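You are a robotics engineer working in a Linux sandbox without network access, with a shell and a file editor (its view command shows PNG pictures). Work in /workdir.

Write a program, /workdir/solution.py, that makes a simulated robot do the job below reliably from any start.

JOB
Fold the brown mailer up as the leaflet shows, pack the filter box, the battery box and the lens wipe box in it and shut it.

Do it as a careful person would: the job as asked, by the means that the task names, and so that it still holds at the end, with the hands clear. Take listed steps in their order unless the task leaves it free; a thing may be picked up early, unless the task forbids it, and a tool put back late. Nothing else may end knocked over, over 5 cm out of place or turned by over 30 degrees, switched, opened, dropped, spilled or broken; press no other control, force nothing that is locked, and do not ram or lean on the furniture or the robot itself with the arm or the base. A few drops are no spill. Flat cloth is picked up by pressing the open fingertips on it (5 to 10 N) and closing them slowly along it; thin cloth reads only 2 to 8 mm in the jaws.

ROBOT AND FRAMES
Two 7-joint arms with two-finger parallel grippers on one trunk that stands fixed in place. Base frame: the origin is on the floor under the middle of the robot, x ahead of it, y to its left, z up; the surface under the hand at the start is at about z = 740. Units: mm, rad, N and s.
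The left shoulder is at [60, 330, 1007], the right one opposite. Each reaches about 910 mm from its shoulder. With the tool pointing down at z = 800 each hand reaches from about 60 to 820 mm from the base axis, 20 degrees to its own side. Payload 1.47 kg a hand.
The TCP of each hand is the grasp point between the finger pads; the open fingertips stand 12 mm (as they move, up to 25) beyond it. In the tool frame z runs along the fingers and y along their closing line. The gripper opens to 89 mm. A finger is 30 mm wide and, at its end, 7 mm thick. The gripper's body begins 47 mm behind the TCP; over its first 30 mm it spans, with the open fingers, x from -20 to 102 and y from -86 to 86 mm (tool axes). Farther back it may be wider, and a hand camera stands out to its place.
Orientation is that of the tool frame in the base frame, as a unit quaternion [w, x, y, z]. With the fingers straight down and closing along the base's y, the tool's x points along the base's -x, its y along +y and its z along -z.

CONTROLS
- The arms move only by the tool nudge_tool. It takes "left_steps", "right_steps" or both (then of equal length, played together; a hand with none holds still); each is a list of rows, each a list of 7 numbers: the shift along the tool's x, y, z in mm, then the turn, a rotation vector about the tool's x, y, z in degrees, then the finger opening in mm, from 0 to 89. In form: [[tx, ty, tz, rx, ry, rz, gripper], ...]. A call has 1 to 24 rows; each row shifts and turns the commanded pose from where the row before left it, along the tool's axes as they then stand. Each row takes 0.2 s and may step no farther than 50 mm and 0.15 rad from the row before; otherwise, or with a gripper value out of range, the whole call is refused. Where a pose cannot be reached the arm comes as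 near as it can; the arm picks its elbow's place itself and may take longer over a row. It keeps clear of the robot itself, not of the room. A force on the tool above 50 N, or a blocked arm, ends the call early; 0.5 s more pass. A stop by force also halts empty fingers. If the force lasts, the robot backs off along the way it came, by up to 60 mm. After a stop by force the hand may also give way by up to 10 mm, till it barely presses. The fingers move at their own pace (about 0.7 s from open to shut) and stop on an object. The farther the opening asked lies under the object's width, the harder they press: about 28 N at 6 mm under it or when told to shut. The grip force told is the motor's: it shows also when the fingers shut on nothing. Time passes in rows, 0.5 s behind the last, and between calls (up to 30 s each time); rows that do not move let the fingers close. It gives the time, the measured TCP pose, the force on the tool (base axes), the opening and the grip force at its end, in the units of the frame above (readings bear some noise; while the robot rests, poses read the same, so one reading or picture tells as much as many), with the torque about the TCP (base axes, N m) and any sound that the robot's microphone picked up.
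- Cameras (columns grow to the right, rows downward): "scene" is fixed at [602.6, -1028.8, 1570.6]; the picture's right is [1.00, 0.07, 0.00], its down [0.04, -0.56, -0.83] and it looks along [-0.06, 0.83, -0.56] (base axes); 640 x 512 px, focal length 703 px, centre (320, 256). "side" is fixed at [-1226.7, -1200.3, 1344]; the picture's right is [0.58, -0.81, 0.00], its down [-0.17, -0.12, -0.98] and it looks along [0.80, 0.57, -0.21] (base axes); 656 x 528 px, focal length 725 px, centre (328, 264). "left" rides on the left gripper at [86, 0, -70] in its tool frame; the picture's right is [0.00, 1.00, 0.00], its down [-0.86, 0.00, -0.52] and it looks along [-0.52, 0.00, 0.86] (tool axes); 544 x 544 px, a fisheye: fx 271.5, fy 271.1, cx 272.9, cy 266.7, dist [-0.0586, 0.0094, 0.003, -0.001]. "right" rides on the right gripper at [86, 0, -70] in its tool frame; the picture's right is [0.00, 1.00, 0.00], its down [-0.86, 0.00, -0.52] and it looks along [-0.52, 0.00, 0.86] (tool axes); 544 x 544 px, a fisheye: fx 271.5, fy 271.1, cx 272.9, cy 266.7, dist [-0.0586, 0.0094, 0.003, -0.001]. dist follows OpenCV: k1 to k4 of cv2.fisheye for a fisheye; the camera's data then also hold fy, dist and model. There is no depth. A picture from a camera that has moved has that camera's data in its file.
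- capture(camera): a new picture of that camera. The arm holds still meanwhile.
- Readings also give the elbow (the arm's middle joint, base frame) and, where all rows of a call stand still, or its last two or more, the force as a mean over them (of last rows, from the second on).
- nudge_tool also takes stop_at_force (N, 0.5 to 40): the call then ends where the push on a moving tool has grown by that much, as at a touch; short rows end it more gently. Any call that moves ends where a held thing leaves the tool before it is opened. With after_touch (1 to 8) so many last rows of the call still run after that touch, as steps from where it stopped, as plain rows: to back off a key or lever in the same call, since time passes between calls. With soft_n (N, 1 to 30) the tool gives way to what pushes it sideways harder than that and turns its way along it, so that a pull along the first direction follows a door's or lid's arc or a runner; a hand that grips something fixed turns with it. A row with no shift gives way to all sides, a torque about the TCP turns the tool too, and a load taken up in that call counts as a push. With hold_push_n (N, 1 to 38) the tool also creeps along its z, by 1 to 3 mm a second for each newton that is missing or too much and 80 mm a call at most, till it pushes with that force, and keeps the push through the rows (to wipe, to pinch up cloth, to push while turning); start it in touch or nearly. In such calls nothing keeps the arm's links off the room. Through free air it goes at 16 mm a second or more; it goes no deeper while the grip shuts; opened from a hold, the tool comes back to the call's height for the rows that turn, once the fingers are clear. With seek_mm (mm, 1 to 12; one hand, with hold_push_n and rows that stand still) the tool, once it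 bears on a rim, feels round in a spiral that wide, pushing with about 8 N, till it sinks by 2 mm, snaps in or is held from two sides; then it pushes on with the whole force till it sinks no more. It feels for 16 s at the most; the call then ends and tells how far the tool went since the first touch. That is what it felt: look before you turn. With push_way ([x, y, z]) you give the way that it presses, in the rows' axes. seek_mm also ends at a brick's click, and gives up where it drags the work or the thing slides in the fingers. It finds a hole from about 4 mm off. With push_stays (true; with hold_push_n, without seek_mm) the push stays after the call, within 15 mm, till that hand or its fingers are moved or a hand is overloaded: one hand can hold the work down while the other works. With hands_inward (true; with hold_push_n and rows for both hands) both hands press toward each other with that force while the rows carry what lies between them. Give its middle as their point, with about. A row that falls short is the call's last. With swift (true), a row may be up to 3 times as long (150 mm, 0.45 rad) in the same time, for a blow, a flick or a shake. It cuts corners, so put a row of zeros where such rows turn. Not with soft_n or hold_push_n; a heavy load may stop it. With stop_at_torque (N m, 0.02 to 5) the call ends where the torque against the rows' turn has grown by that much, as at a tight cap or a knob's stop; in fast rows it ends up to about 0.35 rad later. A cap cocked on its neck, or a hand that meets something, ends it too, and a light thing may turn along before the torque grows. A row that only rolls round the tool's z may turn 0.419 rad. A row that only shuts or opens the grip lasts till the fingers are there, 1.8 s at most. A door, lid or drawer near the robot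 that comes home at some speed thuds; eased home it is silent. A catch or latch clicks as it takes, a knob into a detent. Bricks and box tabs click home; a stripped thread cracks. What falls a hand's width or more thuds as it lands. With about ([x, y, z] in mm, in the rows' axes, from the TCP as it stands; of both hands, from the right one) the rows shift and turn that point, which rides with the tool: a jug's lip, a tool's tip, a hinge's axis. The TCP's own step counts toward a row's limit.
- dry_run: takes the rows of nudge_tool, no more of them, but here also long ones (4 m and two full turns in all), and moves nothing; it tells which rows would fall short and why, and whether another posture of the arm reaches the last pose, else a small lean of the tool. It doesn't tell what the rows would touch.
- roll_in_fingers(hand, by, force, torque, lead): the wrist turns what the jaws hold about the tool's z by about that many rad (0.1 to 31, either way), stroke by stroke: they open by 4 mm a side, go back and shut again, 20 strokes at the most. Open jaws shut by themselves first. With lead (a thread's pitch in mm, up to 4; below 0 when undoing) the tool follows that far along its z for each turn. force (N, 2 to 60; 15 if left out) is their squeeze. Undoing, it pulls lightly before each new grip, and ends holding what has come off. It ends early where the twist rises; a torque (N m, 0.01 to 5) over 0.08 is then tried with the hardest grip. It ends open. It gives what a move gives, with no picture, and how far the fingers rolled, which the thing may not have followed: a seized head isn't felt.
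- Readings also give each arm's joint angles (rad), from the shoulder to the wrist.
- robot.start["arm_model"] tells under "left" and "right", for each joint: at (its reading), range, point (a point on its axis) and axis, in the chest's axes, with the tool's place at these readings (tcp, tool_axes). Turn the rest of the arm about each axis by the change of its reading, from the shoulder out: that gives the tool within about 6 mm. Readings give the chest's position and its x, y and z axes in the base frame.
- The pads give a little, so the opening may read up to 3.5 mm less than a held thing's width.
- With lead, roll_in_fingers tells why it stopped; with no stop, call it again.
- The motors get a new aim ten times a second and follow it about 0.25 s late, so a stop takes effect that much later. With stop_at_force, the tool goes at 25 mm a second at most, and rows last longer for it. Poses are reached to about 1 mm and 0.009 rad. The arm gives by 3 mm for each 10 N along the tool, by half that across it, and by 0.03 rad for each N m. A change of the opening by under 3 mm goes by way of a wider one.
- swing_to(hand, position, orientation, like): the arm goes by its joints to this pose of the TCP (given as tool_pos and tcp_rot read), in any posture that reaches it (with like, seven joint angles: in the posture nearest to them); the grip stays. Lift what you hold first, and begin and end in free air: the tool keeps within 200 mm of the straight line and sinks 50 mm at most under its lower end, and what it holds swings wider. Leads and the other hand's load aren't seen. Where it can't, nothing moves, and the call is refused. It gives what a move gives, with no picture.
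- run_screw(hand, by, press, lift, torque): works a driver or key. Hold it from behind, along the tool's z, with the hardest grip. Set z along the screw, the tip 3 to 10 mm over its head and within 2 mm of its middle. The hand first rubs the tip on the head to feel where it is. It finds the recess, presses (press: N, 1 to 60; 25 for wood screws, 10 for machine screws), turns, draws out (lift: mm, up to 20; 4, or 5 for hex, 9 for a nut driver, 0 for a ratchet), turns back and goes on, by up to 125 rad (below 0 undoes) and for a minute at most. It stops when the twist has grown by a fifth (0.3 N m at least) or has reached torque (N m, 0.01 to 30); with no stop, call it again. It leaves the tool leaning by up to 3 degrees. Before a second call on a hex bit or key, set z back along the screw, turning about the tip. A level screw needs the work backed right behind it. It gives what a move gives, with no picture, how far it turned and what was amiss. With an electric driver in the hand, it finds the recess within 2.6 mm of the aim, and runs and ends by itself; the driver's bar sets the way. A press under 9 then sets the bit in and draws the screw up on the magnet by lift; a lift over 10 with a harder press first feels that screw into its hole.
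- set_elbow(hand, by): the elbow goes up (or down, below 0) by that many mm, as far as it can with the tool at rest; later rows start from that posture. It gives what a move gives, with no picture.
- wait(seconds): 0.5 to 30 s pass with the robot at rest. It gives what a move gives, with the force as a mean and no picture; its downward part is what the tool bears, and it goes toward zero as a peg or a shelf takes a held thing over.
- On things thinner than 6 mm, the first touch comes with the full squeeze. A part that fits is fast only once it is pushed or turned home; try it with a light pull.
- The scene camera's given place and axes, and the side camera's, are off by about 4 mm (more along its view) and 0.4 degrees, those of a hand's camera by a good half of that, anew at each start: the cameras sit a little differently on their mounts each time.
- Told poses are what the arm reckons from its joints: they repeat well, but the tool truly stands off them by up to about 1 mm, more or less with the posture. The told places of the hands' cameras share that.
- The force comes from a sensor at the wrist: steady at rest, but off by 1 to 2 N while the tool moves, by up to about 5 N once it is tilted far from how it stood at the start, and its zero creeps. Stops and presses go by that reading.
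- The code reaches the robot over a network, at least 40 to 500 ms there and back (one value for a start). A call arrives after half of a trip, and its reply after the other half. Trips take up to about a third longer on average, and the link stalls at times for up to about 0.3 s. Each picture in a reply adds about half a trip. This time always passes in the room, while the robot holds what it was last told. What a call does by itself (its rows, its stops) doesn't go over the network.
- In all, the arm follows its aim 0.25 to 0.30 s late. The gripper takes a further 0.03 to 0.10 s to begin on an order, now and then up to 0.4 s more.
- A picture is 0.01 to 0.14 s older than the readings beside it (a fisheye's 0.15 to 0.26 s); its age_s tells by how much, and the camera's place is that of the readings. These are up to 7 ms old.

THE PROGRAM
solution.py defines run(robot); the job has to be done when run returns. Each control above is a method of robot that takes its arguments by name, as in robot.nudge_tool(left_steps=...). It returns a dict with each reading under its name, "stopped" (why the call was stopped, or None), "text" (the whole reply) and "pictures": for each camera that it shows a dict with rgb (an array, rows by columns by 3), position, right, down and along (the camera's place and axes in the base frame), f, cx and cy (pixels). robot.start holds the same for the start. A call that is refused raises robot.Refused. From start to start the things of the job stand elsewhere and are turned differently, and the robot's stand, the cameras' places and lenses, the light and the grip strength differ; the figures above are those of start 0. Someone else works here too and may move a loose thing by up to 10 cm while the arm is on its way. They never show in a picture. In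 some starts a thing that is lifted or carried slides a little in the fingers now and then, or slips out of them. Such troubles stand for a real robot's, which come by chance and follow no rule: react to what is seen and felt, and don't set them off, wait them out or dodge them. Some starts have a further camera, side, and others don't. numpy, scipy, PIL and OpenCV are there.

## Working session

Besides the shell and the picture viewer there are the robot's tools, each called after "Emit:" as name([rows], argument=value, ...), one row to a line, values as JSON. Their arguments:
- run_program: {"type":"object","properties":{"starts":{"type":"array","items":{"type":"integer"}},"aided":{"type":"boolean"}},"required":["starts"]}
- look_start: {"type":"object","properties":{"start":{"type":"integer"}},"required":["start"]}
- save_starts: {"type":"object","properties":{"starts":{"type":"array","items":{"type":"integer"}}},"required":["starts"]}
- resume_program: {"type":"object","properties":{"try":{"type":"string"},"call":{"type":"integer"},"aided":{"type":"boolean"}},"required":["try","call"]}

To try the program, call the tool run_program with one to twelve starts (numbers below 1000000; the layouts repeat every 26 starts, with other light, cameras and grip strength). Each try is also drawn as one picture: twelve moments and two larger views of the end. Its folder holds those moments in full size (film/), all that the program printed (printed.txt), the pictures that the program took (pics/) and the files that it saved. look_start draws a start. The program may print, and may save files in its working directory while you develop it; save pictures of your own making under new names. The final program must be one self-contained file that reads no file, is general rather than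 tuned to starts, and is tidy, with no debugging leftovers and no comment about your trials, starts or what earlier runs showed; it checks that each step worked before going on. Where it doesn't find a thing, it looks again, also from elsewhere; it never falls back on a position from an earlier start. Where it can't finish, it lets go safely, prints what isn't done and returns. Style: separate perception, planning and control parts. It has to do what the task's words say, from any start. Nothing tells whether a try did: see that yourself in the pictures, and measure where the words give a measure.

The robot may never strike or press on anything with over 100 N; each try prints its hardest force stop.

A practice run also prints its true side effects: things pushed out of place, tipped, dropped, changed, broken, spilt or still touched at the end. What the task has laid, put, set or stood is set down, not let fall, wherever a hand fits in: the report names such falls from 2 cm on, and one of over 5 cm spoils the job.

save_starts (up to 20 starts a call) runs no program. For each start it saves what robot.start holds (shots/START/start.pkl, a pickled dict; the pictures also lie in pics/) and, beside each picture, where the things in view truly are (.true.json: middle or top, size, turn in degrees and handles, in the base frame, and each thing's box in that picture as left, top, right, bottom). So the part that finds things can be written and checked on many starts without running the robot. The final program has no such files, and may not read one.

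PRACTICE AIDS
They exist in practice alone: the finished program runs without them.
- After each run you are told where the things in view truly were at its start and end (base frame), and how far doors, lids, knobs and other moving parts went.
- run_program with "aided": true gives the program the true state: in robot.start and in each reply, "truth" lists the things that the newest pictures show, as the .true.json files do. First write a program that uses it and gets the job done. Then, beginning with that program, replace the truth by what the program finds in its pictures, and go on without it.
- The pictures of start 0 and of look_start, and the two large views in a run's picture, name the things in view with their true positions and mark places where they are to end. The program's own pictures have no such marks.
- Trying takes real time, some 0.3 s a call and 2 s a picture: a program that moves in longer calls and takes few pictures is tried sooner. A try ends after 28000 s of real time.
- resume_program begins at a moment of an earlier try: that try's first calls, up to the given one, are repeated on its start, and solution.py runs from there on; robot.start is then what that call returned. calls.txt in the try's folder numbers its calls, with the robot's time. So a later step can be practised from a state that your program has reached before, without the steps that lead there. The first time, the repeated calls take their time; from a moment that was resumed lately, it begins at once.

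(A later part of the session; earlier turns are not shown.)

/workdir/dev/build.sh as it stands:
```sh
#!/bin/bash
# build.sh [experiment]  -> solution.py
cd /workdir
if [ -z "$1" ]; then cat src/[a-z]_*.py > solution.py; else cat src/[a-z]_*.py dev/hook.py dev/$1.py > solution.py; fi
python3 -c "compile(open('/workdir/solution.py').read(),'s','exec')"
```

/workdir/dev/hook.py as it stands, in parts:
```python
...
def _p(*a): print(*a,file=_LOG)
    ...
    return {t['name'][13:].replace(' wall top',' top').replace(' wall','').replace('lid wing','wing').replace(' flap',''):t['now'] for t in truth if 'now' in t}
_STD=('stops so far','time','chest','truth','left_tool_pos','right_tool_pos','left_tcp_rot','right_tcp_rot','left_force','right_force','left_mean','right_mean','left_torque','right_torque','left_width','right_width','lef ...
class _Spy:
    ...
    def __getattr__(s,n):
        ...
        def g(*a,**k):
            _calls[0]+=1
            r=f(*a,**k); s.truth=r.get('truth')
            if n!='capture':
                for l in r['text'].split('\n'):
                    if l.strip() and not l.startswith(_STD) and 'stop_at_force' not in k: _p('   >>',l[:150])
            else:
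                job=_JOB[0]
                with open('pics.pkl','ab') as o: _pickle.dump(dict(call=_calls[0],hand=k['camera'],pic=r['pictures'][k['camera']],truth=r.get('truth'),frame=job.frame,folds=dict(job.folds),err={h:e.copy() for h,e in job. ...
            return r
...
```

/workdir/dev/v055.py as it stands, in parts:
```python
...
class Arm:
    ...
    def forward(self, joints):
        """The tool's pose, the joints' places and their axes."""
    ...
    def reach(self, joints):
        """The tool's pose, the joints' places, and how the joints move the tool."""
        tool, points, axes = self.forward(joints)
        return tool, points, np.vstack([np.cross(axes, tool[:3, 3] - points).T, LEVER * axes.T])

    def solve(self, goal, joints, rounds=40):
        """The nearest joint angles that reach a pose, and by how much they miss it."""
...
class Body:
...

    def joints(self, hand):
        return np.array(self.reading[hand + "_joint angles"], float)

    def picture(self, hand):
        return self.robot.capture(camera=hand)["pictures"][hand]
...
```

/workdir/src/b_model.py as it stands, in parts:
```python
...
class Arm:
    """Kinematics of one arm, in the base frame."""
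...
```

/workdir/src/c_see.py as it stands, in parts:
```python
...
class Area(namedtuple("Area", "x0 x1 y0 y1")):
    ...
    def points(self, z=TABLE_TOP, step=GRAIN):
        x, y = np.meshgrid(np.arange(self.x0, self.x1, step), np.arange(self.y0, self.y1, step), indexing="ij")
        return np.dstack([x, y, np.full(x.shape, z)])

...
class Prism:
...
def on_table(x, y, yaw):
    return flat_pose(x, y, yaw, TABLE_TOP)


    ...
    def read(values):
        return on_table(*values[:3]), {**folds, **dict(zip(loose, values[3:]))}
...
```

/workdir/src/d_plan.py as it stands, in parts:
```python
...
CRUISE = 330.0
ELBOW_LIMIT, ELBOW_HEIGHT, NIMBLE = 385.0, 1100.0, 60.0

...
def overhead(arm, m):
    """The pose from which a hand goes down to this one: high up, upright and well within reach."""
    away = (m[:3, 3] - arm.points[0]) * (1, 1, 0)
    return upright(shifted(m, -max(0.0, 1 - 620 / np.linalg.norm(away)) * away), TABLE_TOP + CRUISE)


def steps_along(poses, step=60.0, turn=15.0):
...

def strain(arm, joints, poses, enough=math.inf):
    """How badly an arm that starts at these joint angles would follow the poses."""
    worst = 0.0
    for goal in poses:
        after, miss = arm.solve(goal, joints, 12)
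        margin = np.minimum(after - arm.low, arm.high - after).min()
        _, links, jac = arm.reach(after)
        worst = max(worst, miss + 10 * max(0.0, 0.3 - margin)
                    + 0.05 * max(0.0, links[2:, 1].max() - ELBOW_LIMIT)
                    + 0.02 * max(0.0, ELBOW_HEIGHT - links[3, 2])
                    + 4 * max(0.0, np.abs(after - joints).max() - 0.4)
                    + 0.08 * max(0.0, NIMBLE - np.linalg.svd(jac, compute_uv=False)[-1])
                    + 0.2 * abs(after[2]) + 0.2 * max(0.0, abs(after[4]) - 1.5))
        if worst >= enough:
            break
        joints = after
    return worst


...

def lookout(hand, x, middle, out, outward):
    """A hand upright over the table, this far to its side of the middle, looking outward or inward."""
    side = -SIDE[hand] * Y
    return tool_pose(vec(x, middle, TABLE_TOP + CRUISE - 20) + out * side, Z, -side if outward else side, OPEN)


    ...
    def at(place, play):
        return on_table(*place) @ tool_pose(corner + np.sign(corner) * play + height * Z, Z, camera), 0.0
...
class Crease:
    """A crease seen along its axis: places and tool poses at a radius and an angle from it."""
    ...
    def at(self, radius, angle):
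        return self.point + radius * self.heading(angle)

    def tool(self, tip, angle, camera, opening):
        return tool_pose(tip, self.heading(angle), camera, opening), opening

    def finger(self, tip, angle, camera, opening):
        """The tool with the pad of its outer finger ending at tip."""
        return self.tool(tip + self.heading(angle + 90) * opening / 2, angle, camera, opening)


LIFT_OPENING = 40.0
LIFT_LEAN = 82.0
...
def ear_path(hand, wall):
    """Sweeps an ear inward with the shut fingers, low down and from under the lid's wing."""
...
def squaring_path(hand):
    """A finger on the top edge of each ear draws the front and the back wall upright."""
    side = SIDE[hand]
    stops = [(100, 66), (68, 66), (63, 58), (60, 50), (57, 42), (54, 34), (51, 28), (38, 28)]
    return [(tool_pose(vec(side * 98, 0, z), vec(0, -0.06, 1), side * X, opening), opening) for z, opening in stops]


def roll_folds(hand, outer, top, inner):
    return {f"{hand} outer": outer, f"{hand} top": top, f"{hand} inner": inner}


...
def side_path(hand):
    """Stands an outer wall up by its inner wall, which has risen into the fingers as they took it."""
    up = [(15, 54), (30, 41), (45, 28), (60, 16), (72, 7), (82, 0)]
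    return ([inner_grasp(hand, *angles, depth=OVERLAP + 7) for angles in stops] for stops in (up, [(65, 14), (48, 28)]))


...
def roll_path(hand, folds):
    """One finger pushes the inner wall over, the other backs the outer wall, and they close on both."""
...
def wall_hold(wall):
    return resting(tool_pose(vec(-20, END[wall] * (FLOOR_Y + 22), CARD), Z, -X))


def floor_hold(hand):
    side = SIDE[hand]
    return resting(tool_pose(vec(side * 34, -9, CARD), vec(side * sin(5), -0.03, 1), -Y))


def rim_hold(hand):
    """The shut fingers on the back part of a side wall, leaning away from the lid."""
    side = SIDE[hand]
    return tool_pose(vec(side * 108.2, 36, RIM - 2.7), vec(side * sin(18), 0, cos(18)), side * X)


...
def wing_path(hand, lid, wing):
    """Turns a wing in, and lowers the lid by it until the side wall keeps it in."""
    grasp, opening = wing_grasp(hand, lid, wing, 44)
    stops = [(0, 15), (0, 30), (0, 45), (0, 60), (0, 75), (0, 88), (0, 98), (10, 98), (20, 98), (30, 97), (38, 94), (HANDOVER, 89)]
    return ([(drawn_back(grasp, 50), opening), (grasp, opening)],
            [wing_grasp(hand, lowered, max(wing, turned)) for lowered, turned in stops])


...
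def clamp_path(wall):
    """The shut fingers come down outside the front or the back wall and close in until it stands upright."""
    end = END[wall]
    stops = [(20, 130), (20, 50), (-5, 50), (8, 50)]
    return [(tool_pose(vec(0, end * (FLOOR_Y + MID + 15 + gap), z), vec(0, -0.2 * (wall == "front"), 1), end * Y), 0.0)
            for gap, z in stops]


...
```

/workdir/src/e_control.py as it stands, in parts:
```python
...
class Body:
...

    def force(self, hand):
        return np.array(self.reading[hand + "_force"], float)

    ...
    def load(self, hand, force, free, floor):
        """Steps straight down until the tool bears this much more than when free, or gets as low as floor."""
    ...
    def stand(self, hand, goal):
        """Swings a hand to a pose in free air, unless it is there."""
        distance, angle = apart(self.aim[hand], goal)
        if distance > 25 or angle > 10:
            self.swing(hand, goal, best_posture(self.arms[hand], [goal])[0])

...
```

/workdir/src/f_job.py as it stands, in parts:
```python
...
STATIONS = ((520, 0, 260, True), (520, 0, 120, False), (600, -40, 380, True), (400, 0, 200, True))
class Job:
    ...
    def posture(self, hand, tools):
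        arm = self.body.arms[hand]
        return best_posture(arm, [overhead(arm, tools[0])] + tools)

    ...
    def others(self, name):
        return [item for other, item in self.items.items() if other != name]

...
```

```bash
cd /workdir; python3 - <<'EOF'
s=open('src/d_plan.py').read()
old=s[s.index("def strain(arm"):s.index("def lookout(")]
new='''def toward_wall(links):
    """How far an arm with its joints at these places comes too near to the wall on the left."""
    return max(0.0, links[2:4, 1].max() - ELBOW_LIMIT, links[4:, 1].max() - WRIST_LIMIT)


def strain(arm, joints, poses, enough=math.inf):
    """How badly an arm that starts at these joint angles would follow the poses."""
    worst = 0.0
    for goal in poses:
        after, miss = arm.solve(goal, joints, 12)
        margin = np.minimum(after - arm.low, arm.high - after).min()
        _, links, jac = arm.reach(after)
        worst = max(worst, miss + 10 * max(0.0, 0.3 - margin) + 0.05 * toward_wall(links)
                    + 0.02 * max(0.0, ELBOW_HEIGHT - links[3, 2])
                    + 4 * max(0.0, np.abs(after - joints).max() - 0.4)
                    + 0.08 * max(0.0, NIMBLE - np.linalg.svd(jac, compute_uv=False)[-1])
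                    + 0.2 * abs(after[2]) + 0.2 * max(0.0, abs(after[4]) - 1.5))
        if worst >= enough:
            break
        joints = after
    return worst


def swing_strain(arm, begin, end):
    """How badly an arm would swing from some joint angles to others. One that dips is taken by a detour."""
    tools, links, _ = zip(*(arm.forward(joints) for joints in np.linspace(begin, end, 7)))
    heights = [tool[2, 3] for tool in tools]
    return (0.03 * max(0.0, max(map(toward_wall, links[1:])) - toward_wall(links[0]))
            + 0.005 * max(0.0, min(heights[0], heights[-1]) - 40 - min(heights)))


def best_posture(arm, now, poses):
    """Joint angles at the first pose that are easily got to from now and suit the rest, and their strain."""
    poses, tried, best, cost = steps_along(poses), [], None, math.inf
    away = poses[0][:3, 3] - arm.points[0]
    seeds = [[math.atan2(away[1], away[0]) - twist, lean, twist, 1.9, *wrist, roll]
             for lean, twist in ((0.5, 0.0), (0.5, -0.5), (0.5, 0.5), (0.5, -1.0), (0.5, 1.0), (-0.5, 0.7), (-0.5, -0.7))
             for wrist in ((0.0, 1.3), (1.5, -0.8), (-1.5, -0.8)) for roll in (-2.0, 0.0, 2.0)]
    for seed in [now] + seeds:
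        joints, miss = arm.solve(poses[0], seed, 25)
        if miss < 1.0 and all(np.abs(joints - known).max() > 0.15 for known in tried):
            tried.append(joints)
            effort = swing_strain(arm, now, joints)
            effort += strain(arm, joints, poses, cost - effort)
            if effort < cost:
                best, cost = joints, effort
    return best, cost


'''
s=s.replace(old,new)
s=s.replace("ELBOW_LIMIT, ELBOW_HEIGHT, NIMBLE = 385.0, 1100.0, 60.0","ELBOW_LIMIT, WRIST_LIMIT, ELBOW_HEIGHT, NIMBLE = 345.0, 385.0, 1100.0, 60.0")
open('src/d_plan.py','w').write(s)
s=open('src/e_control.py').read()
s=s.replace('''    def force(self, hand):''','''    def joints(self, hand):
        return np.array(self.reading[hand + "_joint angles"], float)

    def force(self, hand):''')
s=s.replace("best_posture(self.arms[hand], [goal])[0]","best_posture(self.arms[hand], self.joints(hand), [goal])[0]")
open('src/e_control.py','w').write(s)
s=open('src/f_job.py').read()
s=s.replace("return best_posture(arm, [overhead(arm, tools[0])] + tools)","return best_posture(arm, self.body.joints(hand), [overhead(arm, tools[0])] + tools)")
open('src/f_job.py','w').write(s)
EOF
cat > /tmp/k1.py <<'EOF'
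import pickle,glob,sys,time
src=''.join(open(f).read() for f in sorted(glob.glob('/workdir/src/[a-z]_*.py')))
exec(src)
np.set_printoptions(suppress=True,precision=2,linewidth=200)
start=pickle.load(open('/workdir/shots/11/start.pkl','rb'))
print([k for k in start if 'joint' in k], start['left_elbow'])
print([round(pickle.load(open(f'/workdir/shots/{s}/start.pkl','rb'))['left_elbow'][1]) for s in range(26)])
arm=Arm(start,'left')
for place in ((556,-45),(465,10),(500,-20),(530,-120),(555,10)):
    fr=on_table(*place,-90); q=np.array(start['left_joint angles'])
    print('==',place)
    def go(tag,tools,over=True):
        global q
        t=time.time()
        j,c=best_posture(arm,q,([overhead(arm,tools[0])] if over else [])+tools)
        st=[arm.forward(x) for x in np.linspace(q,j,13)]
        e=max(l[2:4,1].max() for _,l,_ in st); h=[x[0][2,3] for x in st]
        k=j; em=0
        for g in steps_along(([overhead(arm,tools[0])] if over else [])+tools):
            k,_=arm.solve(g,k,12); em=max(em,arm.forward(k)[1][2:4,1].max())
        print('%-10s cost %.1f swing elbow %.0f dip %.0f path elbow %.0f'%(tag,c,e,min(h[0],h[-1])-min(h),em),j,'%.1fs'%(time.time()-t))
        q=j
    P=lambda path:[fr@m for m,_ in path]
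    look=lambda: go('look',[lookout('left',place[0]-100,place[1],125,False)],False)
    park=lambda: go('park',[lookout('left',340,place[1],320,True)],False)
    for st in STATIONS[:2]: go('station',[lookout('left',*st)],False)
    go('wallhold',[fr@wall_hold('front')]); park(); look(); park()
    go('ear f',P(ear_path('left','front')[0])); go('ear b',P(ear_path('left','back')[0])); look()
    go('floor',[fr@floor_hold('left')]); look(); park()
    cr=Crease('left inner'); go('side',P([cr.finger(cr.at(cr.reach+8,0),LIFT_LEAN,Y,LIFT_OPENING)]+list(next(iter(side_path('left')))))); look()
    go('square',P(squaring_path('left'))); look(); park()
    o,d=roll_path('left',roll_folds('left',44,2,26)); go('roll',P(o+d)); look()
    a,b=wing_path('left',0,0); go('wing',P(a+b)); go('rim',[fr@rim_hold('left')]); look()
    go('clamp',P(clamp_path('front')))
EOF
python3 /tmp/k1.py
```

```text
['left_joint angles', 'right_joint angles'] [128.0, 284.9, 1293.1]
[380, 365, 361, 285, 303, 368, 315, 302, 349, 313, 374, 285, 341, 281, 417, 378, 364, 355, 387, 322, 394, 459, 357, 369, 396, 316]
== (556, -45)
station    cost 0.0 swing elbow 332 dip 0 path elbow 332 [ 0.16 -0.05 -0.01  1.82 -0.    1.37 -1.42] 0.5s
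station    cost 0.1 swing elbow 332 dip 0 path elbow 325 [ 0.17  0.1   0.28  1.66 -0.03  1.39  2.02] 0.5s
wallhold   cost 0.1 swing elbow 325 dip 0 path elbow 296 [ 0.52  0.24  0.22  1.45 -0.05  1.46  2.32] 0.4s
park       cost 0.1 swing elbow 346 dip 0 path elbow 319 [-0.06 -0.68  0.18  2.35  0.11  1.47 -1.5 ] 0.4s
look       cost 0.1 swing elbow 349 dip 0 path elbow 334 [ 0.42 -0.04  0.14  1.81  0.01  1.37  2.13] 0.4s
park       cost 0.1 swing elbow 342 dip 0 path elbow 238 [-0.47 -0.76  0.45  2.33  0.3   1.52 -1.72] 0.4s
ear f      cost 0.6 swing elbow 238 dip 0 path elbow 110 [-1.32 -1.01  1.05  1.88  0.86  1.81  1.17] 0.4s
ear b      cost 1.7 swing elbow 338 dip 0 path elbow 355 [ 0.25  0.59  0.05  0.93 -0.03  1.62  1.95] 0.5s
look       cost 0.1 swing elbow 334 dip 0 path elbow 334 [ 0.4  -0.04  0.16  1.81  0.01  1.37  2.13] 0.4s
floor      cost 0.5 swing elbow 334 dip 0 path elbow 266 [ 0.61  0.44  0.    1.16 -0.    1.54 -2.53] 0.5s
look       cost 0.0 swing elbow 334 dip 0 path elbow 334 [ 0.42 -0.04  0.14  1.81  0.01  1.37  2.13] 0.4s
park       cost 0.1 swing elbow 342 dip 0 path elbow 238 [-0.47 -0.76  0.45  2.33  0.3   1.52 -1.72] 0.4s
side       cost 0.1 swing elbow 337 dip 0 path elbow 312 [ 0.47  0.14 -0.19  1.57  0.03  1.43  0.28] 0.5s
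look       cost 0.0 swing elbow 337 dip 0 path elbow 337 [ 0.66 -0.04 -0.09  1.81 -0.    1.37  2.14] 0.5s
square     cost 0.1 swing elbow 337 dip 0 path elbow 279 [ 0.62  0.33 -0.14  1.33  0.04  1.49  2.05] 0.7s
look       cost 0.0 swing elbow 337 dip 0 path elbow 337 [ 0.68 -0.04 -0.12  1.81 -0.    1.37  2.14] 0.5s
park       cost 0.4 swing elbow 354 dip 0 path elbow 238 [-0.47 -0.76  0.45  2.33  0.3   1.52 -1.72] 0.4s
roll       cost 1.2 swing elbow 345 dip 0 path elbow 358 [-0.29  0.18  0.58  1.56 -0.1   1.43 -2.85] 0.5s
look       cost 0.0 swing elbow 345 dip 0 path elbow 334 [ 0.42 -0.04  0.14  1.81  0.01  1.37  2.13] 0.4s
wing       cost 1.3 swing elbow 334 dip 0 path elbow 272 [ 0.57  0.53 -0.26  1.04  0.13  1.59 -1.23] 0.6s
rim        cost 0.5 swing elbow 253 dip 0 path elbow 266 [ 0.65  0.45 -0.29  1.17  0.12  1.54  1.96] 0.4s
look       cost 0.0 swing elbow 334 dip 0 path elbow 334 [ 0.42 -0.04  0.14  1.81  0.01  1.37  2.13] 0.4s
clamp      cost 0.2 swing elbow 334 dip 0 path elbow 304 [ 0.46  0.24  0.36  1.46 -0.09  1.46 -2.32] 0.5s
== (465, 10)
station    cost 0.0 swing elbow 332 dip 0 path elbow 332 [ 0.16 -0.05 -0.01  1.82 -0.    1.37 -1.42] 0.4s
station    cost 0.1 swing elbow 332 dip 0 path elbow 325 [ 0.17  0.1   0.28  1.66 -0.03  1.39  2.02] 0.4s
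wallhold   cost 0.2 swing elbow 343 dip 0 path elbow 343 [ 0.3  -0.15  0.42  1.89  0.06  1.39  2.27] 0.4s
park       cost 0.1 swing elbow 348 dip 0 path elbow 326 [-0.02 -0.68  0.02  2.36  0.01  1.47 -1.58] 0.4s
look       cost 0.2 swing elbow 326 dip 0 path elbow 230 [-0.57 -0.68  0.82  2.13  0.48  1.52  1.67] 0.4s
park       cost 0.0 swing elbow 326 dip 0 path elbow 326 [-0.02 -0.68  0.02  2.36  0.01  1.47 -1.58] 0.4s
ear f      cost 1.0 swing elbow 326 dip 0 path elbow 182 [-1.01 -1.06  0.78  2.19  0.68  1.79  1.1 ] 0.5s
ear b      cost 0.7 swing elbow 170 dip 17 path elbow 209 [-1.87 -0.67  1.6   1.47  0.67  1.63  1.45] 0.5s
look       cost 0.2 swing elbow 230 dip 0 path elbow 230 [-0.57 -0.68  0.82  2.13  0.48  1.52  1.67] 0.4s
floor      cost 0.1 swing elbow 345 dip 0 path elbow 326 [ 0.65  0.03 -0.02  1.71  0.    1.4  -2.52] 0.5s
look       cost 0.2 swing elbow 345 dip 0 path elbow 230 [-0.57 -0.68  0.82  2.13  0.48  1.52  1.67] 0.4s
park       cost 0.0 swing elbow 326 dip 0 path elbow 326 [-0.02 -0.68  0.02  2.36  0.01  1.47 -1.58] 0.4s
side       cost 0.2 swing elbow 337 dip 0 path elbow 337 [ 0.11 -0.21  0.11  1.97  0.02  1.38  0.22] 0.4s
look       cost 0.2 swing elbow 337 dip 0 path elbow 230 [-0.57 -0.68  0.82  2.13  0.48  1.52  1.67] 0.4s
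square     cost 0.0 swing elbow 344 dip 0 path elbow 339 [ 0.47 -0.06  0.03  1.81  0.    1.39  2.07] 0.5s
look       cost 0.2 swing elbow 344 dip 0 path elbow 230 [-0.57 -0.68  0.82  2.13  0.48  1.52  1.67] 0.6s
park       cost 0.0 swing elbow 326 dip 0 path elbow 326 [-0.02 -0.68  0.02  2.36  0.01  1.47 -1.58] 0.4s
roll       cost 1.4 swing elbow 326 dip 0 path elbow 123 [-1.5  -0.85  1.09  1.89  0.74  1.69  2.65] 0.5s
look       cost 0.2 swing elbow 230 dip 0 path elbow 230 [-0.57 -0.68  0.82  2.13  0.48  1.52  1.67] 0.4s
wing       cost 1.5 swing elbow 341 dip 0 path elbow 350 [ 0.62  0.08 -0.25  1.65  0.02  1.41 -1.21] 0.5s
rim        cost 0.2 swing elbow 325 dip 0 path elbow 329 [ 0.72  0.03 -0.29  1.72  0.01  1.4   2.  ] 0.4s
look       cost 0.2 swing elbow 347 dip 0 path elbow 230 [-0.57 -0.68  0.82  2.13  0.48  1.52  1.67] 0.3s
clamp      cost 0.3 swing elbow 345 dip 0 path elbow 348 [ 0.35 -0.15  0.43  1.89  0.06  1.39 -2.38] 0.5s
== (500, -20)
station    cost 0.0 swing elbow 332 dip 0 path elbow 332 [ 0.16 -0.05 -0.01  1.82 -0.    1.37 -1.42] 0.4s
station    cost 0.1 swing elbow 332 dip 0 path elbow 325 [ 0.17  0.1   0.28  1.66 -0.03  1.39  2.02] 0.4s
wallhold   cost 0.1 swing elbow 326 dip 0 path elbow 326 [ 0.57  0.02  0.18  1.72 -0.    1.4   2.32] 0.4s
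park       cost 0.1 swing elbow 345 dip 0 path elbow 240 [-0.47 -0.75  0.39  2.34  0.26  1.51 -1.76] 0.4s
look       cost 0.1 swing elbow 346 dip 0 path elbow 346 [ 0.21 -0.26  0.32  2.02  0.08  1.37  2.08] 0.4s
park       cost 0.0 swing elbow 346 dip 0 path elbow 322 [-0.04 -0.68  0.1   2.35  0.07  1.47 -1.54] 0.4s
ear f      cost 0.8 swing elbow 322 dip 0 path elbow 194 [-1.03 -0.95  0.9   2.08  0.7   1.73  1.21] 0.4s
ear b      cost 0.9 swing elbow 340 dip 1 path elbow 231 [ 1.01  0.6  -1.16  1.26  0.54  1.61  1.62] 0.7s
look       cost 0.1 swing elbow 346 dip 30 path elbow 346 [ 0.21 -0.26  0.32  2.02  0.08  1.37  2.08] 0.4s
floor      cost 0.1 swing elbow 346 dip 0 path elbow 299 [ 0.64  0.19 -0.01  1.51  0.    1.44 -2.51] 0.5s
look       cost 0.1 swing elbow 346 dip 0 path elbow 346 [ 0.21 -0.26  0.32  2.02  0.08  1.37  2.08] 0.4s
park       cost 0.0 swing elbow 346 dip 0 path elbow 322 [-0.04 -0.68  0.1   2.35  0.07  1.47 -1.54] 0.4s
side       cost 0.2 swing elbow 330 dip 0 path elbow 332 [ 0.01 -0.07  0.26  1.82  0.02  1.39  0.27] 0.4s
look       cost 0.1 swing elbow 346 dip 0 path elbow 346 [ 0.21 -0.26  0.32  2.02  0.08  1.37  2.08] 0.4s
square     cost 0.0 swing elbow 346 dip 0 path elbow 316 [ 0.58  0.09 -0.06  1.63  0.01  1.41  2.09] 0.5s
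look       cost 0.1 swing elbow 346 dip 0 path elbow 346 [ 0.21 -0.26  0.32  2.02  0.08  1.37  2.08] 0.4s
park       cost 0.0 swing elbow 346 dip 0 path elbow 322 [-0.04 -0.68  0.1   2.35  0.07  1.47 -1.54] 0.4s
roll       cost 2.1 swing elbow 329 dip 0 path elbow 331 [-0.04 -0.06  0.23  1.81  0.01  1.39 -2.95] 0.5s
look       cost 0.1 swing elbow 346 dip 0 path elbow 346 [ 0.21 -0.26  0.32  2.02  0.08  1.37  2.08] 0.4s
wing       cost 1.0 swing elbow 347 dip 14 path elbow 247 [ 1.17  0.37 -0.97  1.43  0.31  1.5  -1.36] 0.5s
rim        cost 0.2 swing elbow 320 dip 30 path elbow 325 [ 0.18  0.19  0.32  1.52 -0.06  1.44  2.07] 0.5s
look       cost 0.1 swing elbow 344 dip 0 path elbow 344 [ 0.19 -0.26  0.35  2.02  0.09  1.37  2.08] 0.4s
clamp      cost 0.3 swing elbow 346 dip 0 path elbow 331 [ 0.63  0.02  0.18  1.72 -0.    1.4  -2.33] 0.5s
== (530, -120)
station    cost 0.0 swing elbow 332 dip 0 path elbow 332 [ 0.16 -0.05 -0.01  1.82 -0.    1.37 -1.42] 0.4s
station    cost 0.1 swing elbow 332 dip 0 path elbow 325 [ 0.17  0.1   0.28  1.66 -0.03  1.39  2.02] 0.4s
wallhold   cost 0.1 swing elbow 325 dip 0 path elbow 247 [ 0.93  0.38 -0.12  1.26  0.05  1.51  2.38] 0.5s
park       cost 0.1 swing elbow 343 dip 0 path elbow 233 [-0.49 -0.78  0.62  2.27  0.42  1.55 -1.6 ] 0.4s
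look       cost 0.1 swing elbow 339 dip 0 path elbow 324 [ 0.43  0.05  0.3   1.71 -0.01  1.38  2.3 ] 0.5s
park       cost 0.1 swing elbow 344 dip 0 path elbow 309 [-0.12 -0.65  0.4   2.29  0.24  1.47 -1.39] 0.4s
ear f      cost 0.7 swing elbow 309 dip 0 path elbow 135 [-1.15 -0.95  1.1   1.84  0.83  1.77  1.4 ] 0.5s
ear b      cost 1.7 swing elbow 334 dip 0 path elbow 361 [ 0.29  0.59  0.21  0.93 -0.12  1.63  2.12] 0.5s
look       cost 0.1 swing elbow 323 dip 0 path elbow 323 [ 0.59  0.05  0.14  1.72 -0.01  1.38  2.3 ] 0.4s
floor      cost 1.7 swing elbow 323 dip 0 path elbow 261 [ 0.57  0.6   0.3   0.94 -0.17  1.63 -2.33] 0.5s
look       cost 0.1 swing elbow 324 dip 0 path elbow 324 [ 0.43  0.05  0.3   1.71 -0.01  1.38  2.3 ] 0.4s
park       cost 0.1 swing elbow 344 dip 0 path elbow 309 [-0.12 -0.65  0.4   2.29  0.24  1.47 -1.39] 0.4s
side       cost 0.1 swing elbow 342 dip 0 path elbow 312 [ 0.45  0.15  0.01  1.56 -0.    1.43  0.45] 0.5s
look       cost 0.0 swing elbow 322 dip 0 path elbow 322 [ 0.66  0.05  0.07  1.71 -0.    1.38  2.29] 0.4s
square     cost 0.2 swing elbow 322 dip 0 path elbow 267 [ 0.62  0.41  0.03  1.21 -0.01  1.53  2.22] 0.4s
look       cost 0.0 swing elbow 322 dip 0 path elbow 322 [ 0.66  0.05  0.06  1.71 -0.    1.38  2.29] 0.4s
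park       cost 0.2 swing elbow 347 dip 0 path elbow 182 [-0.7  -0.9   0.72  2.25  0.54  1.64 -1.73] 0.4s
roll       cost 0.4 swing elbow 331 dip 0 path elbow 331 [-0.02  0.15  0.44  1.58 -0.07  1.43 -2.72] 0.5s
look       cost 0.1 swing elbow 331 dip 0 path elbow 324 [ 0.43  0.05  0.3   1.71 -0.01  1.38  2.3 ] 0.4s
wing       cost 1.6 swing elbow 324 dip 0 path elbow 253 [ 0.69  0.59 -0.28  0.94  0.16  1.62 -1.11] 0.5s
rim        cost 1.1 swing elbow 248 dip 1 path elbow 269 [ 0.61  0.51 -0.04  1.06  0.02  1.58  2.14] 0.4s
look       cost 0.1 swing elbow 324 dip 0 path elbow 324 [ 0.43  0.05  0.3   1.71 -0.01  1.38  2.3 ] 0.4s
clamp      cost 0.3 swing elbow 324 dip 0 path elbow 270 [ 0.66  0.4   0.31  1.24 -0.12  1.52 -2.19] 0.4s
== (555, 10)
station    cost 0.0 swing elbow 332 dip 0 path elbow 332 [ 0.16 -0.05 -0.01  1.82 -0.    1.37 -1.42] 0.4s
station    cost 0.1 swing elbow 332 dip 0 path elbow 325 [ 0.17  0.1   0.28  1.66 -0.03  1.39  2.02] 0.6s
wallhold   cost 0.1 swing elbow 325 dip 0 path elbow 312 [ 0.62  0.11  0.02  1.62 -0.    1.42  2.2 ] 0.4s
park       cost 0.1 swing elbow 343 dip 0 path elbow 245 [-0.46 -0.73  0.31  2.35  0.21  1.5  -1.81] 0.4s
look       cost 0.1 swing elbow 324 dip 0 path elbow 324 [-0.13 -0.16  0.54  1.91  0.08  1.36  1.96] 0.4s
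park       cost 0.0 swing elbow 326 dip 0 path elbow 326 [-0.02 -0.68  0.02  2.36  0.01  1.47 -1.58] 0.4s
ear f      cost 0.5 swing elbow 326 dip 0 path elbow 336 [-0.33 -0.32  0.53  2.02  0.16  1.4   1.63] 0.5s
ear b      cost 1.6 swing elbow 332 dip 0 path elbow 354 [ 0.22  0.59 -0.05  0.93  0.03  1.62  1.84] 0.5s
look       cost 0.1 swing elbow 330 dip 0 path elbow 324 [-0.13 -0.16  0.54  1.91  0.08  1.36  1.96] 0.4s
floor      cost 0.2 swing elbow 331 dip 0 path elbow 284 [ 0.59  0.31 -0.08  1.36  0.02  1.48 -2.63] 0.6s
look       cost 0.1 swing elbow 331 dip 0 path elbow 324 [-0.13 -0.16  0.54  1.91  0.08  1.36  1.96] 0.4s
park       cost 0.0 swing elbow 326 dip 0 path elbow 326 [-0.02 -0.68  0.02  2.36  0.01  1.47 -1.58] 0.4s
side       cost 0.1 swing elbow 341 dip 0 path elbow 323 [ 0.28  0.09 -0.09  1.64  0.01  1.41  0.19] 0.5s
look       cost 0.0 swing elbow 345 dip 0 path elbow 345 [ 0.4  -0.13  0.05  1.91  0.01  1.36  2.02] 0.3s
square     cost 0.1 swing elbow 345 dip 0 path elbow 307 [ 0.39  0.22  0.04  1.47 -0.01  1.45  2.  ] 0.4s
look       cost 0.0 swing elbow 345 dip 0 path elbow 345 [ 0.4  -0.13  0.06  1.91  0.01  1.36  2.02] 0.3s
park       cost 0.1 swing elbow 346 dip 0 path elbow 176 [-0.81 -0.84  0.52  2.34  0.38  1.57 -2.02] 0.4s
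roll       cost 2.0 swing elbow 181 dip 0 path elbow 181 [-1.85 -0.63  1.52  1.57  0.63  1.6   2.82] 0.5s
look       cost 0.1 swing elbow 324 dip 0 path elbow 324 [-0.13 -0.16  0.54  1.91  0.08  1.36  1.96] 0.4s
wing       cost 0.8 swing elbow 330 dip 2 path elbow 245 [ 0.79  0.49 -0.7   1.19  0.31  1.56 -1.42] 0.7s
rim        cost 0.2 swing elbow 301 dip 14 path elbow 311 [ 0.31  0.33  0.08  1.32 -0.02  1.49  1.95] 0.5s
look       cost 0.1 swing elbow 343 dip 0 path elbow 343 [ 0.34 -0.13  0.11  1.91  0.01  1.36  2.02] 0.4s
clamp      cost 0.1 swing elbow 343 dip 0 path elbow 320 [ 0.64  0.1   0.05  1.63 -0.    1.41 -2.45] 0.6s
```

```bash
cd /workdir; python3 - <<'EOF'
s=open('dev/hook.py').read()
s=s.replace("'right joints allow')","'right joints allow','head pan')")
s=s.replace("""            if n!='capture':
""","""            if n!='capture':
                if r['left_elbow'][1]>362: _p('   ## elbow',_calls[0],n,r['left_elbow'][1],r['left_tool_pos'])
""")
open('dev/hook.py','w').write(s)
EOF
dev/build.sh x0
```

```text
(no output)
```

Emit:
run_program(starts=[52,54,57,59,60,21,22,24,25,37,72,29], aided=true)

```text
start 52: the program ran to its end; ended at 1531 s after 523 calls; force stops 0; side effects: none; picture: runs/065_start52/film.png
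truly, at the start (base frame, mm): brown mailer middle [542.0, 38.0, 741.0], turned 58.0 degrees; filter box middle [543.0, 368.0, 748.0], turned 162.0 degrees; brown mailer inside top [539.0, 40.0, 743.0], turned 58.0 degrees; battery box middle [497.0, -263.0, 751.0], turned 1.0 degrees; lens wipe box middle [636.0, -229.0, 749.0], turned 21.0 degrees; brown mailer left front ear middle [554.0, -115.0, 741.0], turned to -0.0 degrees (shut 90.0, open 0.0); brown mailer left inner wall middle [435.0, -130.0, 741.0], turned to 0.0 degrees (shut 90.0, open 0.0); brown mailer left wall top middle [454.0, -101.0, 741.0], turned to 0.0 degrees (shut 90.0, open 0.0); brown mailer right back ear middle [530.0, 190.0, 741.0], turned to 0.0 degrees (shut 90.0, open 0.0); brown mailer right lid wing middle [445.0, 230.0, 741.0], turned to 0.0 degrees (shut 90.0, open 0.0); brown mailer left outer wall middle [472.0, -72.0, 741.0], turned to 0.0 degrees (shut 90.0, open 0.0); brown mailer back wall middle [463.0, 88.0, 741.0], turned to -0.0 degrees (shut 90.0, open 0.0); brown mailer lid middle [386.0, 137.0, 741.0], turned to -0.0 degrees (shut 90.0, open 0.0); brown mailer right outer wall middle [612.0, 148.0, 741.0], turned to 0.0 degrees (shut 90.0, open 0.0); brown mailer right wall top middle [630.0, 177.0, 741.0], turned to 0.0 degrees (shut 90.0, open 0.0); brown mailer right inner wall middle [649.0, 206.0, 741.0], turned to 0.0 degrees (shut 90.0, open 0.0)
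truly, at the end (base frame, mm): brown mailer middle [494.0, -32.0, 741.0], turned -83.0 degrees; filter box middle [466.0, -32.0, 751.0], turned 7.0 degrees; brown mailer inside top [498.0, -32.0, 743.0], turned -83.0 degrees; battery box middle [501.0, 28.0, 754.0], turned -83.0 degrees; lens wipe box middle [515.0, -81.0, 752.0], turned 97.0 degrees; brown mailer left wall top middle [482.0, 62.0, 805.0], turned to 86.4 degrees (shut 90.0, open 0.0); brown mailer right wall top middle [506.0, -126.0, 805.0], turned to 90.1 degrees (shut 90.0, open 0.0); brown mailer left front ear middle [448.0, 58.0, 772.0], turned to 89.5 degrees (shut 90.0, open 0.0); brown mailer left lid wing middle [483.0, 55.0, 781.0], turned to 87.9 degrees (shut 90.0, open 0.0); brown mailer left outer wall middle [482.0, 66.0, 773.0], turned to 89.6 degrees (shut 90.0, open 0.0); brown mailer left inner wall middle [483.0, 59.0, 774.0], turned to 94.0 degrees (shut 90.0, open 0.0); brown mailer lid middle [495.0, -32.0, 805.0], turned to 89.0 degrees (shut 90.0, open 0.0); brown mailer right lid wing middle [505.0, -119.0, 781.0], turned to 87.9 degrees (shut 90.0, open 0.0); brown mailer tuck flap middle [436.0, -39.0, 776.0], turned to 90.6 degrees (shut 90.0, open 0.0); brown mailer right outer wall middle [507.0, -130.0, 773.0], turned to 89.6 degrees (shut 90.0, open 0.0); brown mailer right inner wall middle [506.0, -123.0, 773.0], turned to 90.3 degrees (shut 90.0, open 0.0)
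truly, parts that move: brown mailer left front ear turns from 90 (shut) to 0 (open) degrees: -0 at the start, -2.2 to 147.4 on the way, 89.5 at the end; brown mailer left inner wall turns from 90 (shut) to 0 (open) degrees: 0 at the start, -0.1 to 140.5 on the way, 94 at the end; brown mailer left wall top turns from 90 (shut) to 0 (open) degrees: 0 at the start, -2.8 to 88.2 on the way, 86.4 at the end; brown mailer right back ear turns from 90 (shut) to 0 (open) degrees: 0 at the start, -0.4 to 142.6 on the way, 89.6 at the end; brown mailer right lid wing turns from 90 (shut) to 0 (open) degrees: 0 at the start, 0 to 89.2 on the way, 87.9 at the end; brown mailer left outer wall turns from 90 (shut) to 0 (open) degrees: 0 at the start, 0 to 90.5 on the way, 89.6 at the end; brown mailer back wall turns from 90 (shut) to 0 (open) degrees: -0 at the start, -0 to 135.9 on the way, 91 at the end; brown mailer lid turns from 90 (shut) to 0 (open) degrees: -0 at the start, -0.9 to 89 on the way, 89 at the end
Trying again: a move was stopped: stopped in row 9 (left hand): the held thing left the tool; the commanded pose is now the measured one.
Trying again: a move was stopped: stopped in row 16 (left hand): the held thing left the tool; the commanded pose is now the measured one.
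The mailer is folded, packed and shut.

start 54: the program ran to its end; ended at 1192 s after 471 calls; force stops 0; side effects: none; picture: runs/065_start54/film.png
truly, at the start (base frame, mm): brown mailer middle [610.0, -15.0, 741.0], turned 24.0 degrees; filter box middle [514.0, 443.0, 748.0], turned 95.0 degrees; brown mailer inside top [608.0, -12.0, 743.0], turned 24.0 degrees; battery box middle [435.0, -276.0, 751.0], turned -68.0 degrees; lens wipe box middle [650.0, -242.0, 749.0], turned -13.0 degrees; brown mailer left lid wing middle [434.0, 110.0, 741.0], turned to 0.0 degrees (shut 90.0, open 0.0); brown mailer lid middle [536.0, 154.0, 741.0], turned to -0.0 degrees (shut 90.0, open 0.0); brown mailer left back ear middle [461.0, 20.0, 741.0], turned to 0.0 degrees (shut 90.0, open 0.0); brown mailer tuck flap middle [501.0, 234.0, 741.0], turned to -0.0 degrees (shut 90.0, open 0.0); brown mailer back wall middle [573.0, 70.0, 741.0], turned to -0.0 degrees (shut 90.0, open 0.0); brown mailer left inner wall middle [427.0, -95.0, 741.0], turned to 0.0 degrees (shut 90.0, open 0.0); brown mailer left wall top middle [459.0, -81.0, 741.0], turned to 0.0 degrees (shut 90.0, open 0.0); brown mailer left front ear middle [535.0, -148.0, 741.0], turned to -0.0 degrees (shut 90.0, open 0.0); brown mailer right lid wing middle [637.0, 199.0, 741.0], turned to 0.0 degrees (shut 90.0, open 0.0); brown mailer left outer wall middle [491.0, -67.0, 741.0], turned to 0.0 degrees (shut 90.0, open 0.0); brown mailer right back ear middle [685.0, 118.0, 741.0], turned to 0.0 degrees (shut 90.0, open 0.0)
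truly, at the end (base frame, mm): brown mailer middle [504.0, -26.0, 741.0], turned -81.0 degrees; filter box middle [481.0, -25.0, 751.0], turned 9.0 degrees; brown mailer inside top [508.0, -26.0, 743.0], turned -81.0 degrees; battery box middle [511.0, 36.0, 754.0], turned 99.0 degrees; lens wipe box middle [529.0, -75.0, 752.0], turned 100.0 degrees; brown mailer left wall top middle [490.0, 68.0, 805.0], turned to 88.0 degrees (shut 90.0, open 0.0); brown mailer right wall top middle [518.0, -120.0, 805.0], turned to 89.1 degrees (shut 90.0, open 0.0); brown mailer left front ear middle [456.0, 63.0, 772.0], turned to 89.5 degrees (shut 90.0, open 0.0); brown mailer left lid wing middle [493.0, 61.0, 781.0], turned to 87.9 degrees (shut 90.0, open 0.0); brown mailer right front ear middle [484.0, -125.0, 772.0], turned to 89.5 degrees (shut 90.0, open 0.0); brown mailer left outer wall middle [490.0, 71.0, 773.0], turned to 89.6 degrees (shut 90.0, open 0.0); brown mailer left inner wall middle [491.0, 65.0, 774.0], turned to 92.4 degrees (shut 90.0, open 0.0); brown mailer lid middle [507.0, -26.0, 804.0], turned to 91.4 degrees (shut 90.0, open 0.0); brown mailer right lid wing middle [519.0, -113.0, 781.0], turned to 88.0 degrees (shut 90.0, open 0.0); brown mailer tuck flap middle [447.0, -35.0, 776.0], turned to 87.9 degrees (shut 90.0, open 0.0); brown mailer right inner wall middle [518.0, -117.0, 774.0], turned to 91.2 degrees (shut 90.0, open 0.0)
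truly, parts that move: brown mailer left lid wing turns from 90 (shut) to 0 (open) degrees: 0 at the start, -0.2 to 89.5 on the way, 87.9 at the end; brown mailer lid turns from 90 (shut) to 0 (open) degrees: -0 at the start, -0.2 to 91.5 on the way, 91.4 at the end; brown mailer left back ear turns from 90 (shut) to 0 (open) degrees: 0 at the start, -1.2 to 142.2 on the way, 89.5 at the end; brown mailer tuck flap turns from 90 (shut) to 0 (open) degrees: -0 at the start, -0 to 108.1 on the way, 87.9 at the end; brown mailer back wall turns from 90 (shut) to 0 (open) degrees: -0 at the start, -0.1 to 136.3 on the way, 88.9 at the end; brown mailer left inner wall turns from 90 (shut) to 0 (open) degrees: 0 at the start, 0 to 140.2 on the way, 92.4 at the end; brown mailer left wall top turns from 90 (shut) to 0 (open) degrees: 0 at the start, -2.6 to 90 on the way, 88 at the end; brown mailer left front ear turns from 90 (shut) to 0 (open) degrees: -0 at the start, -2.2 to 145.3 on the way, 89.5 at the end
The mailer is folded, packed and shut.

start 57: the program ran to its end; ended at 1301 s after 478 calls; force stops 1, the hardest at 50 N; side effects: none; picture: runs/065_start57/film.png
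truly, at the start (base frame, mm): brown mailer middle [556.0, -6.0, 741.0], turned -104.0 degrees; filter box middle [519.0, 314.0, 748.0], turned -149.0 degrees; brown mailer inside top [560.0, -7.0, 743.0], turned -104.0 degrees; battery box middle [475.0, -297.0, 751.0], turned 112.0 degrees; lens wipe box middle [711.0, -261.0, 749.0], turned 115.0 degrees; brown mailer right inner wall middle [507.0, -199.0, 741.0], turned to 0.0 degrees (shut 90.0, open 0.0); brown mailer right wall top middle [515.0, -166.0, 741.0], turned to 0.0 degrees (shut 90.0, open 0.0); brown mailer front wall middle [466.0, 17.0, 741.0], turned to 0.0 degrees (shut 90.0, open 0.0); brown mailer right front ear middle [437.0, -102.0, 741.0], turned to -0.0 degrees (shut 90.0, open 0.0); brown mailer left front ear middle [498.0, 135.0, 741.0], turned to -0.0 degrees (shut 90.0, open 0.0); brown mailer right outer wall middle [524.0, -132.0, 741.0], turned to 0.0 degrees (shut 90.0, open 0.0); brown mailer left outer wall middle [588.0, 119.0, 741.0], turned to 0.0 degrees (shut 90.0, open 0.0); brown mailer right back ear middle [615.0, -148.0, 741.0], turned to 0.0 degrees (shut 90.0, open 0.0); brown mailer left wall top middle [597.0, 153.0, 741.0], turned to 0.0 degrees (shut 90.0, open 0.0); brown mailer left inner wall middle [606.0, 186.0, 741.0], turned to 0.0 degrees (shut 90.0, open 0.0); brown mailer left back ear middle [675.0, 89.0, 741.0], turned to 0.0 degrees (shut 90.0, open 0.0)
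truly, at the end (base frame, mm): brown mailer middle [504.0, -54.0, 741.0], turned -86.0 degrees; filter box middle [476.0, -50.0, 751.0], turned -176.0 degrees; brown mailer inside top [508.0, -54.0, 743.0], turned -86.0 degrees; battery box middle [516.0, 6.0, 754.0], turned 94.0 degrees; lens wipe box middle [521.0, -105.0, 752.0], turned 95.0 degrees; brown mailer left wall top middle [498.0, 41.0, 805.0], turned to 85.9 degrees (shut 90.0, open 0.0); brown mailer right wall top middle [511.0, -149.0, 805.0], turned to 85.1 degrees (shut 90.0, open 0.0); brown mailer left front ear middle [463.0, 38.0, 772.0], turned to 89.5 degrees (shut 90.0, open 0.0); brown mailer left lid wing middle [499.0, 33.0, 780.0], turned to 87.9 degrees (shut 90.0, open 0.0); brown mailer right lid wing middle [511.0, -142.0, 780.0], turned to 87.9 degrees (shut 90.0, open 0.0); brown mailer lid middle [506.0, -54.0, 804.0], turned to 90.5 degrees (shut 90.0, open 0.0); brown mailer left outer wall middle [498.0, 44.0, 773.0], turned to 89.6 degrees (shut 90.0, open 0.0); brown mailer left inner wall middle [498.0, 38.0, 774.0], turned to 94.5 degrees (shut 90.0, open 0.0); brown mailer right inner wall middle [511.0, -146.0, 774.0], turned to 95.3 degrees (shut 90.0, open 0.0); brown mailer right outer wall middle [511.0, -152.0, 773.0], turned to 89.6 degrees (shut 90.0, open 0.0); brown mailer tuck flap middle [446.0, -58.0, 775.0], turned to 89.0 degrees (shut 90.0, open 0.0)
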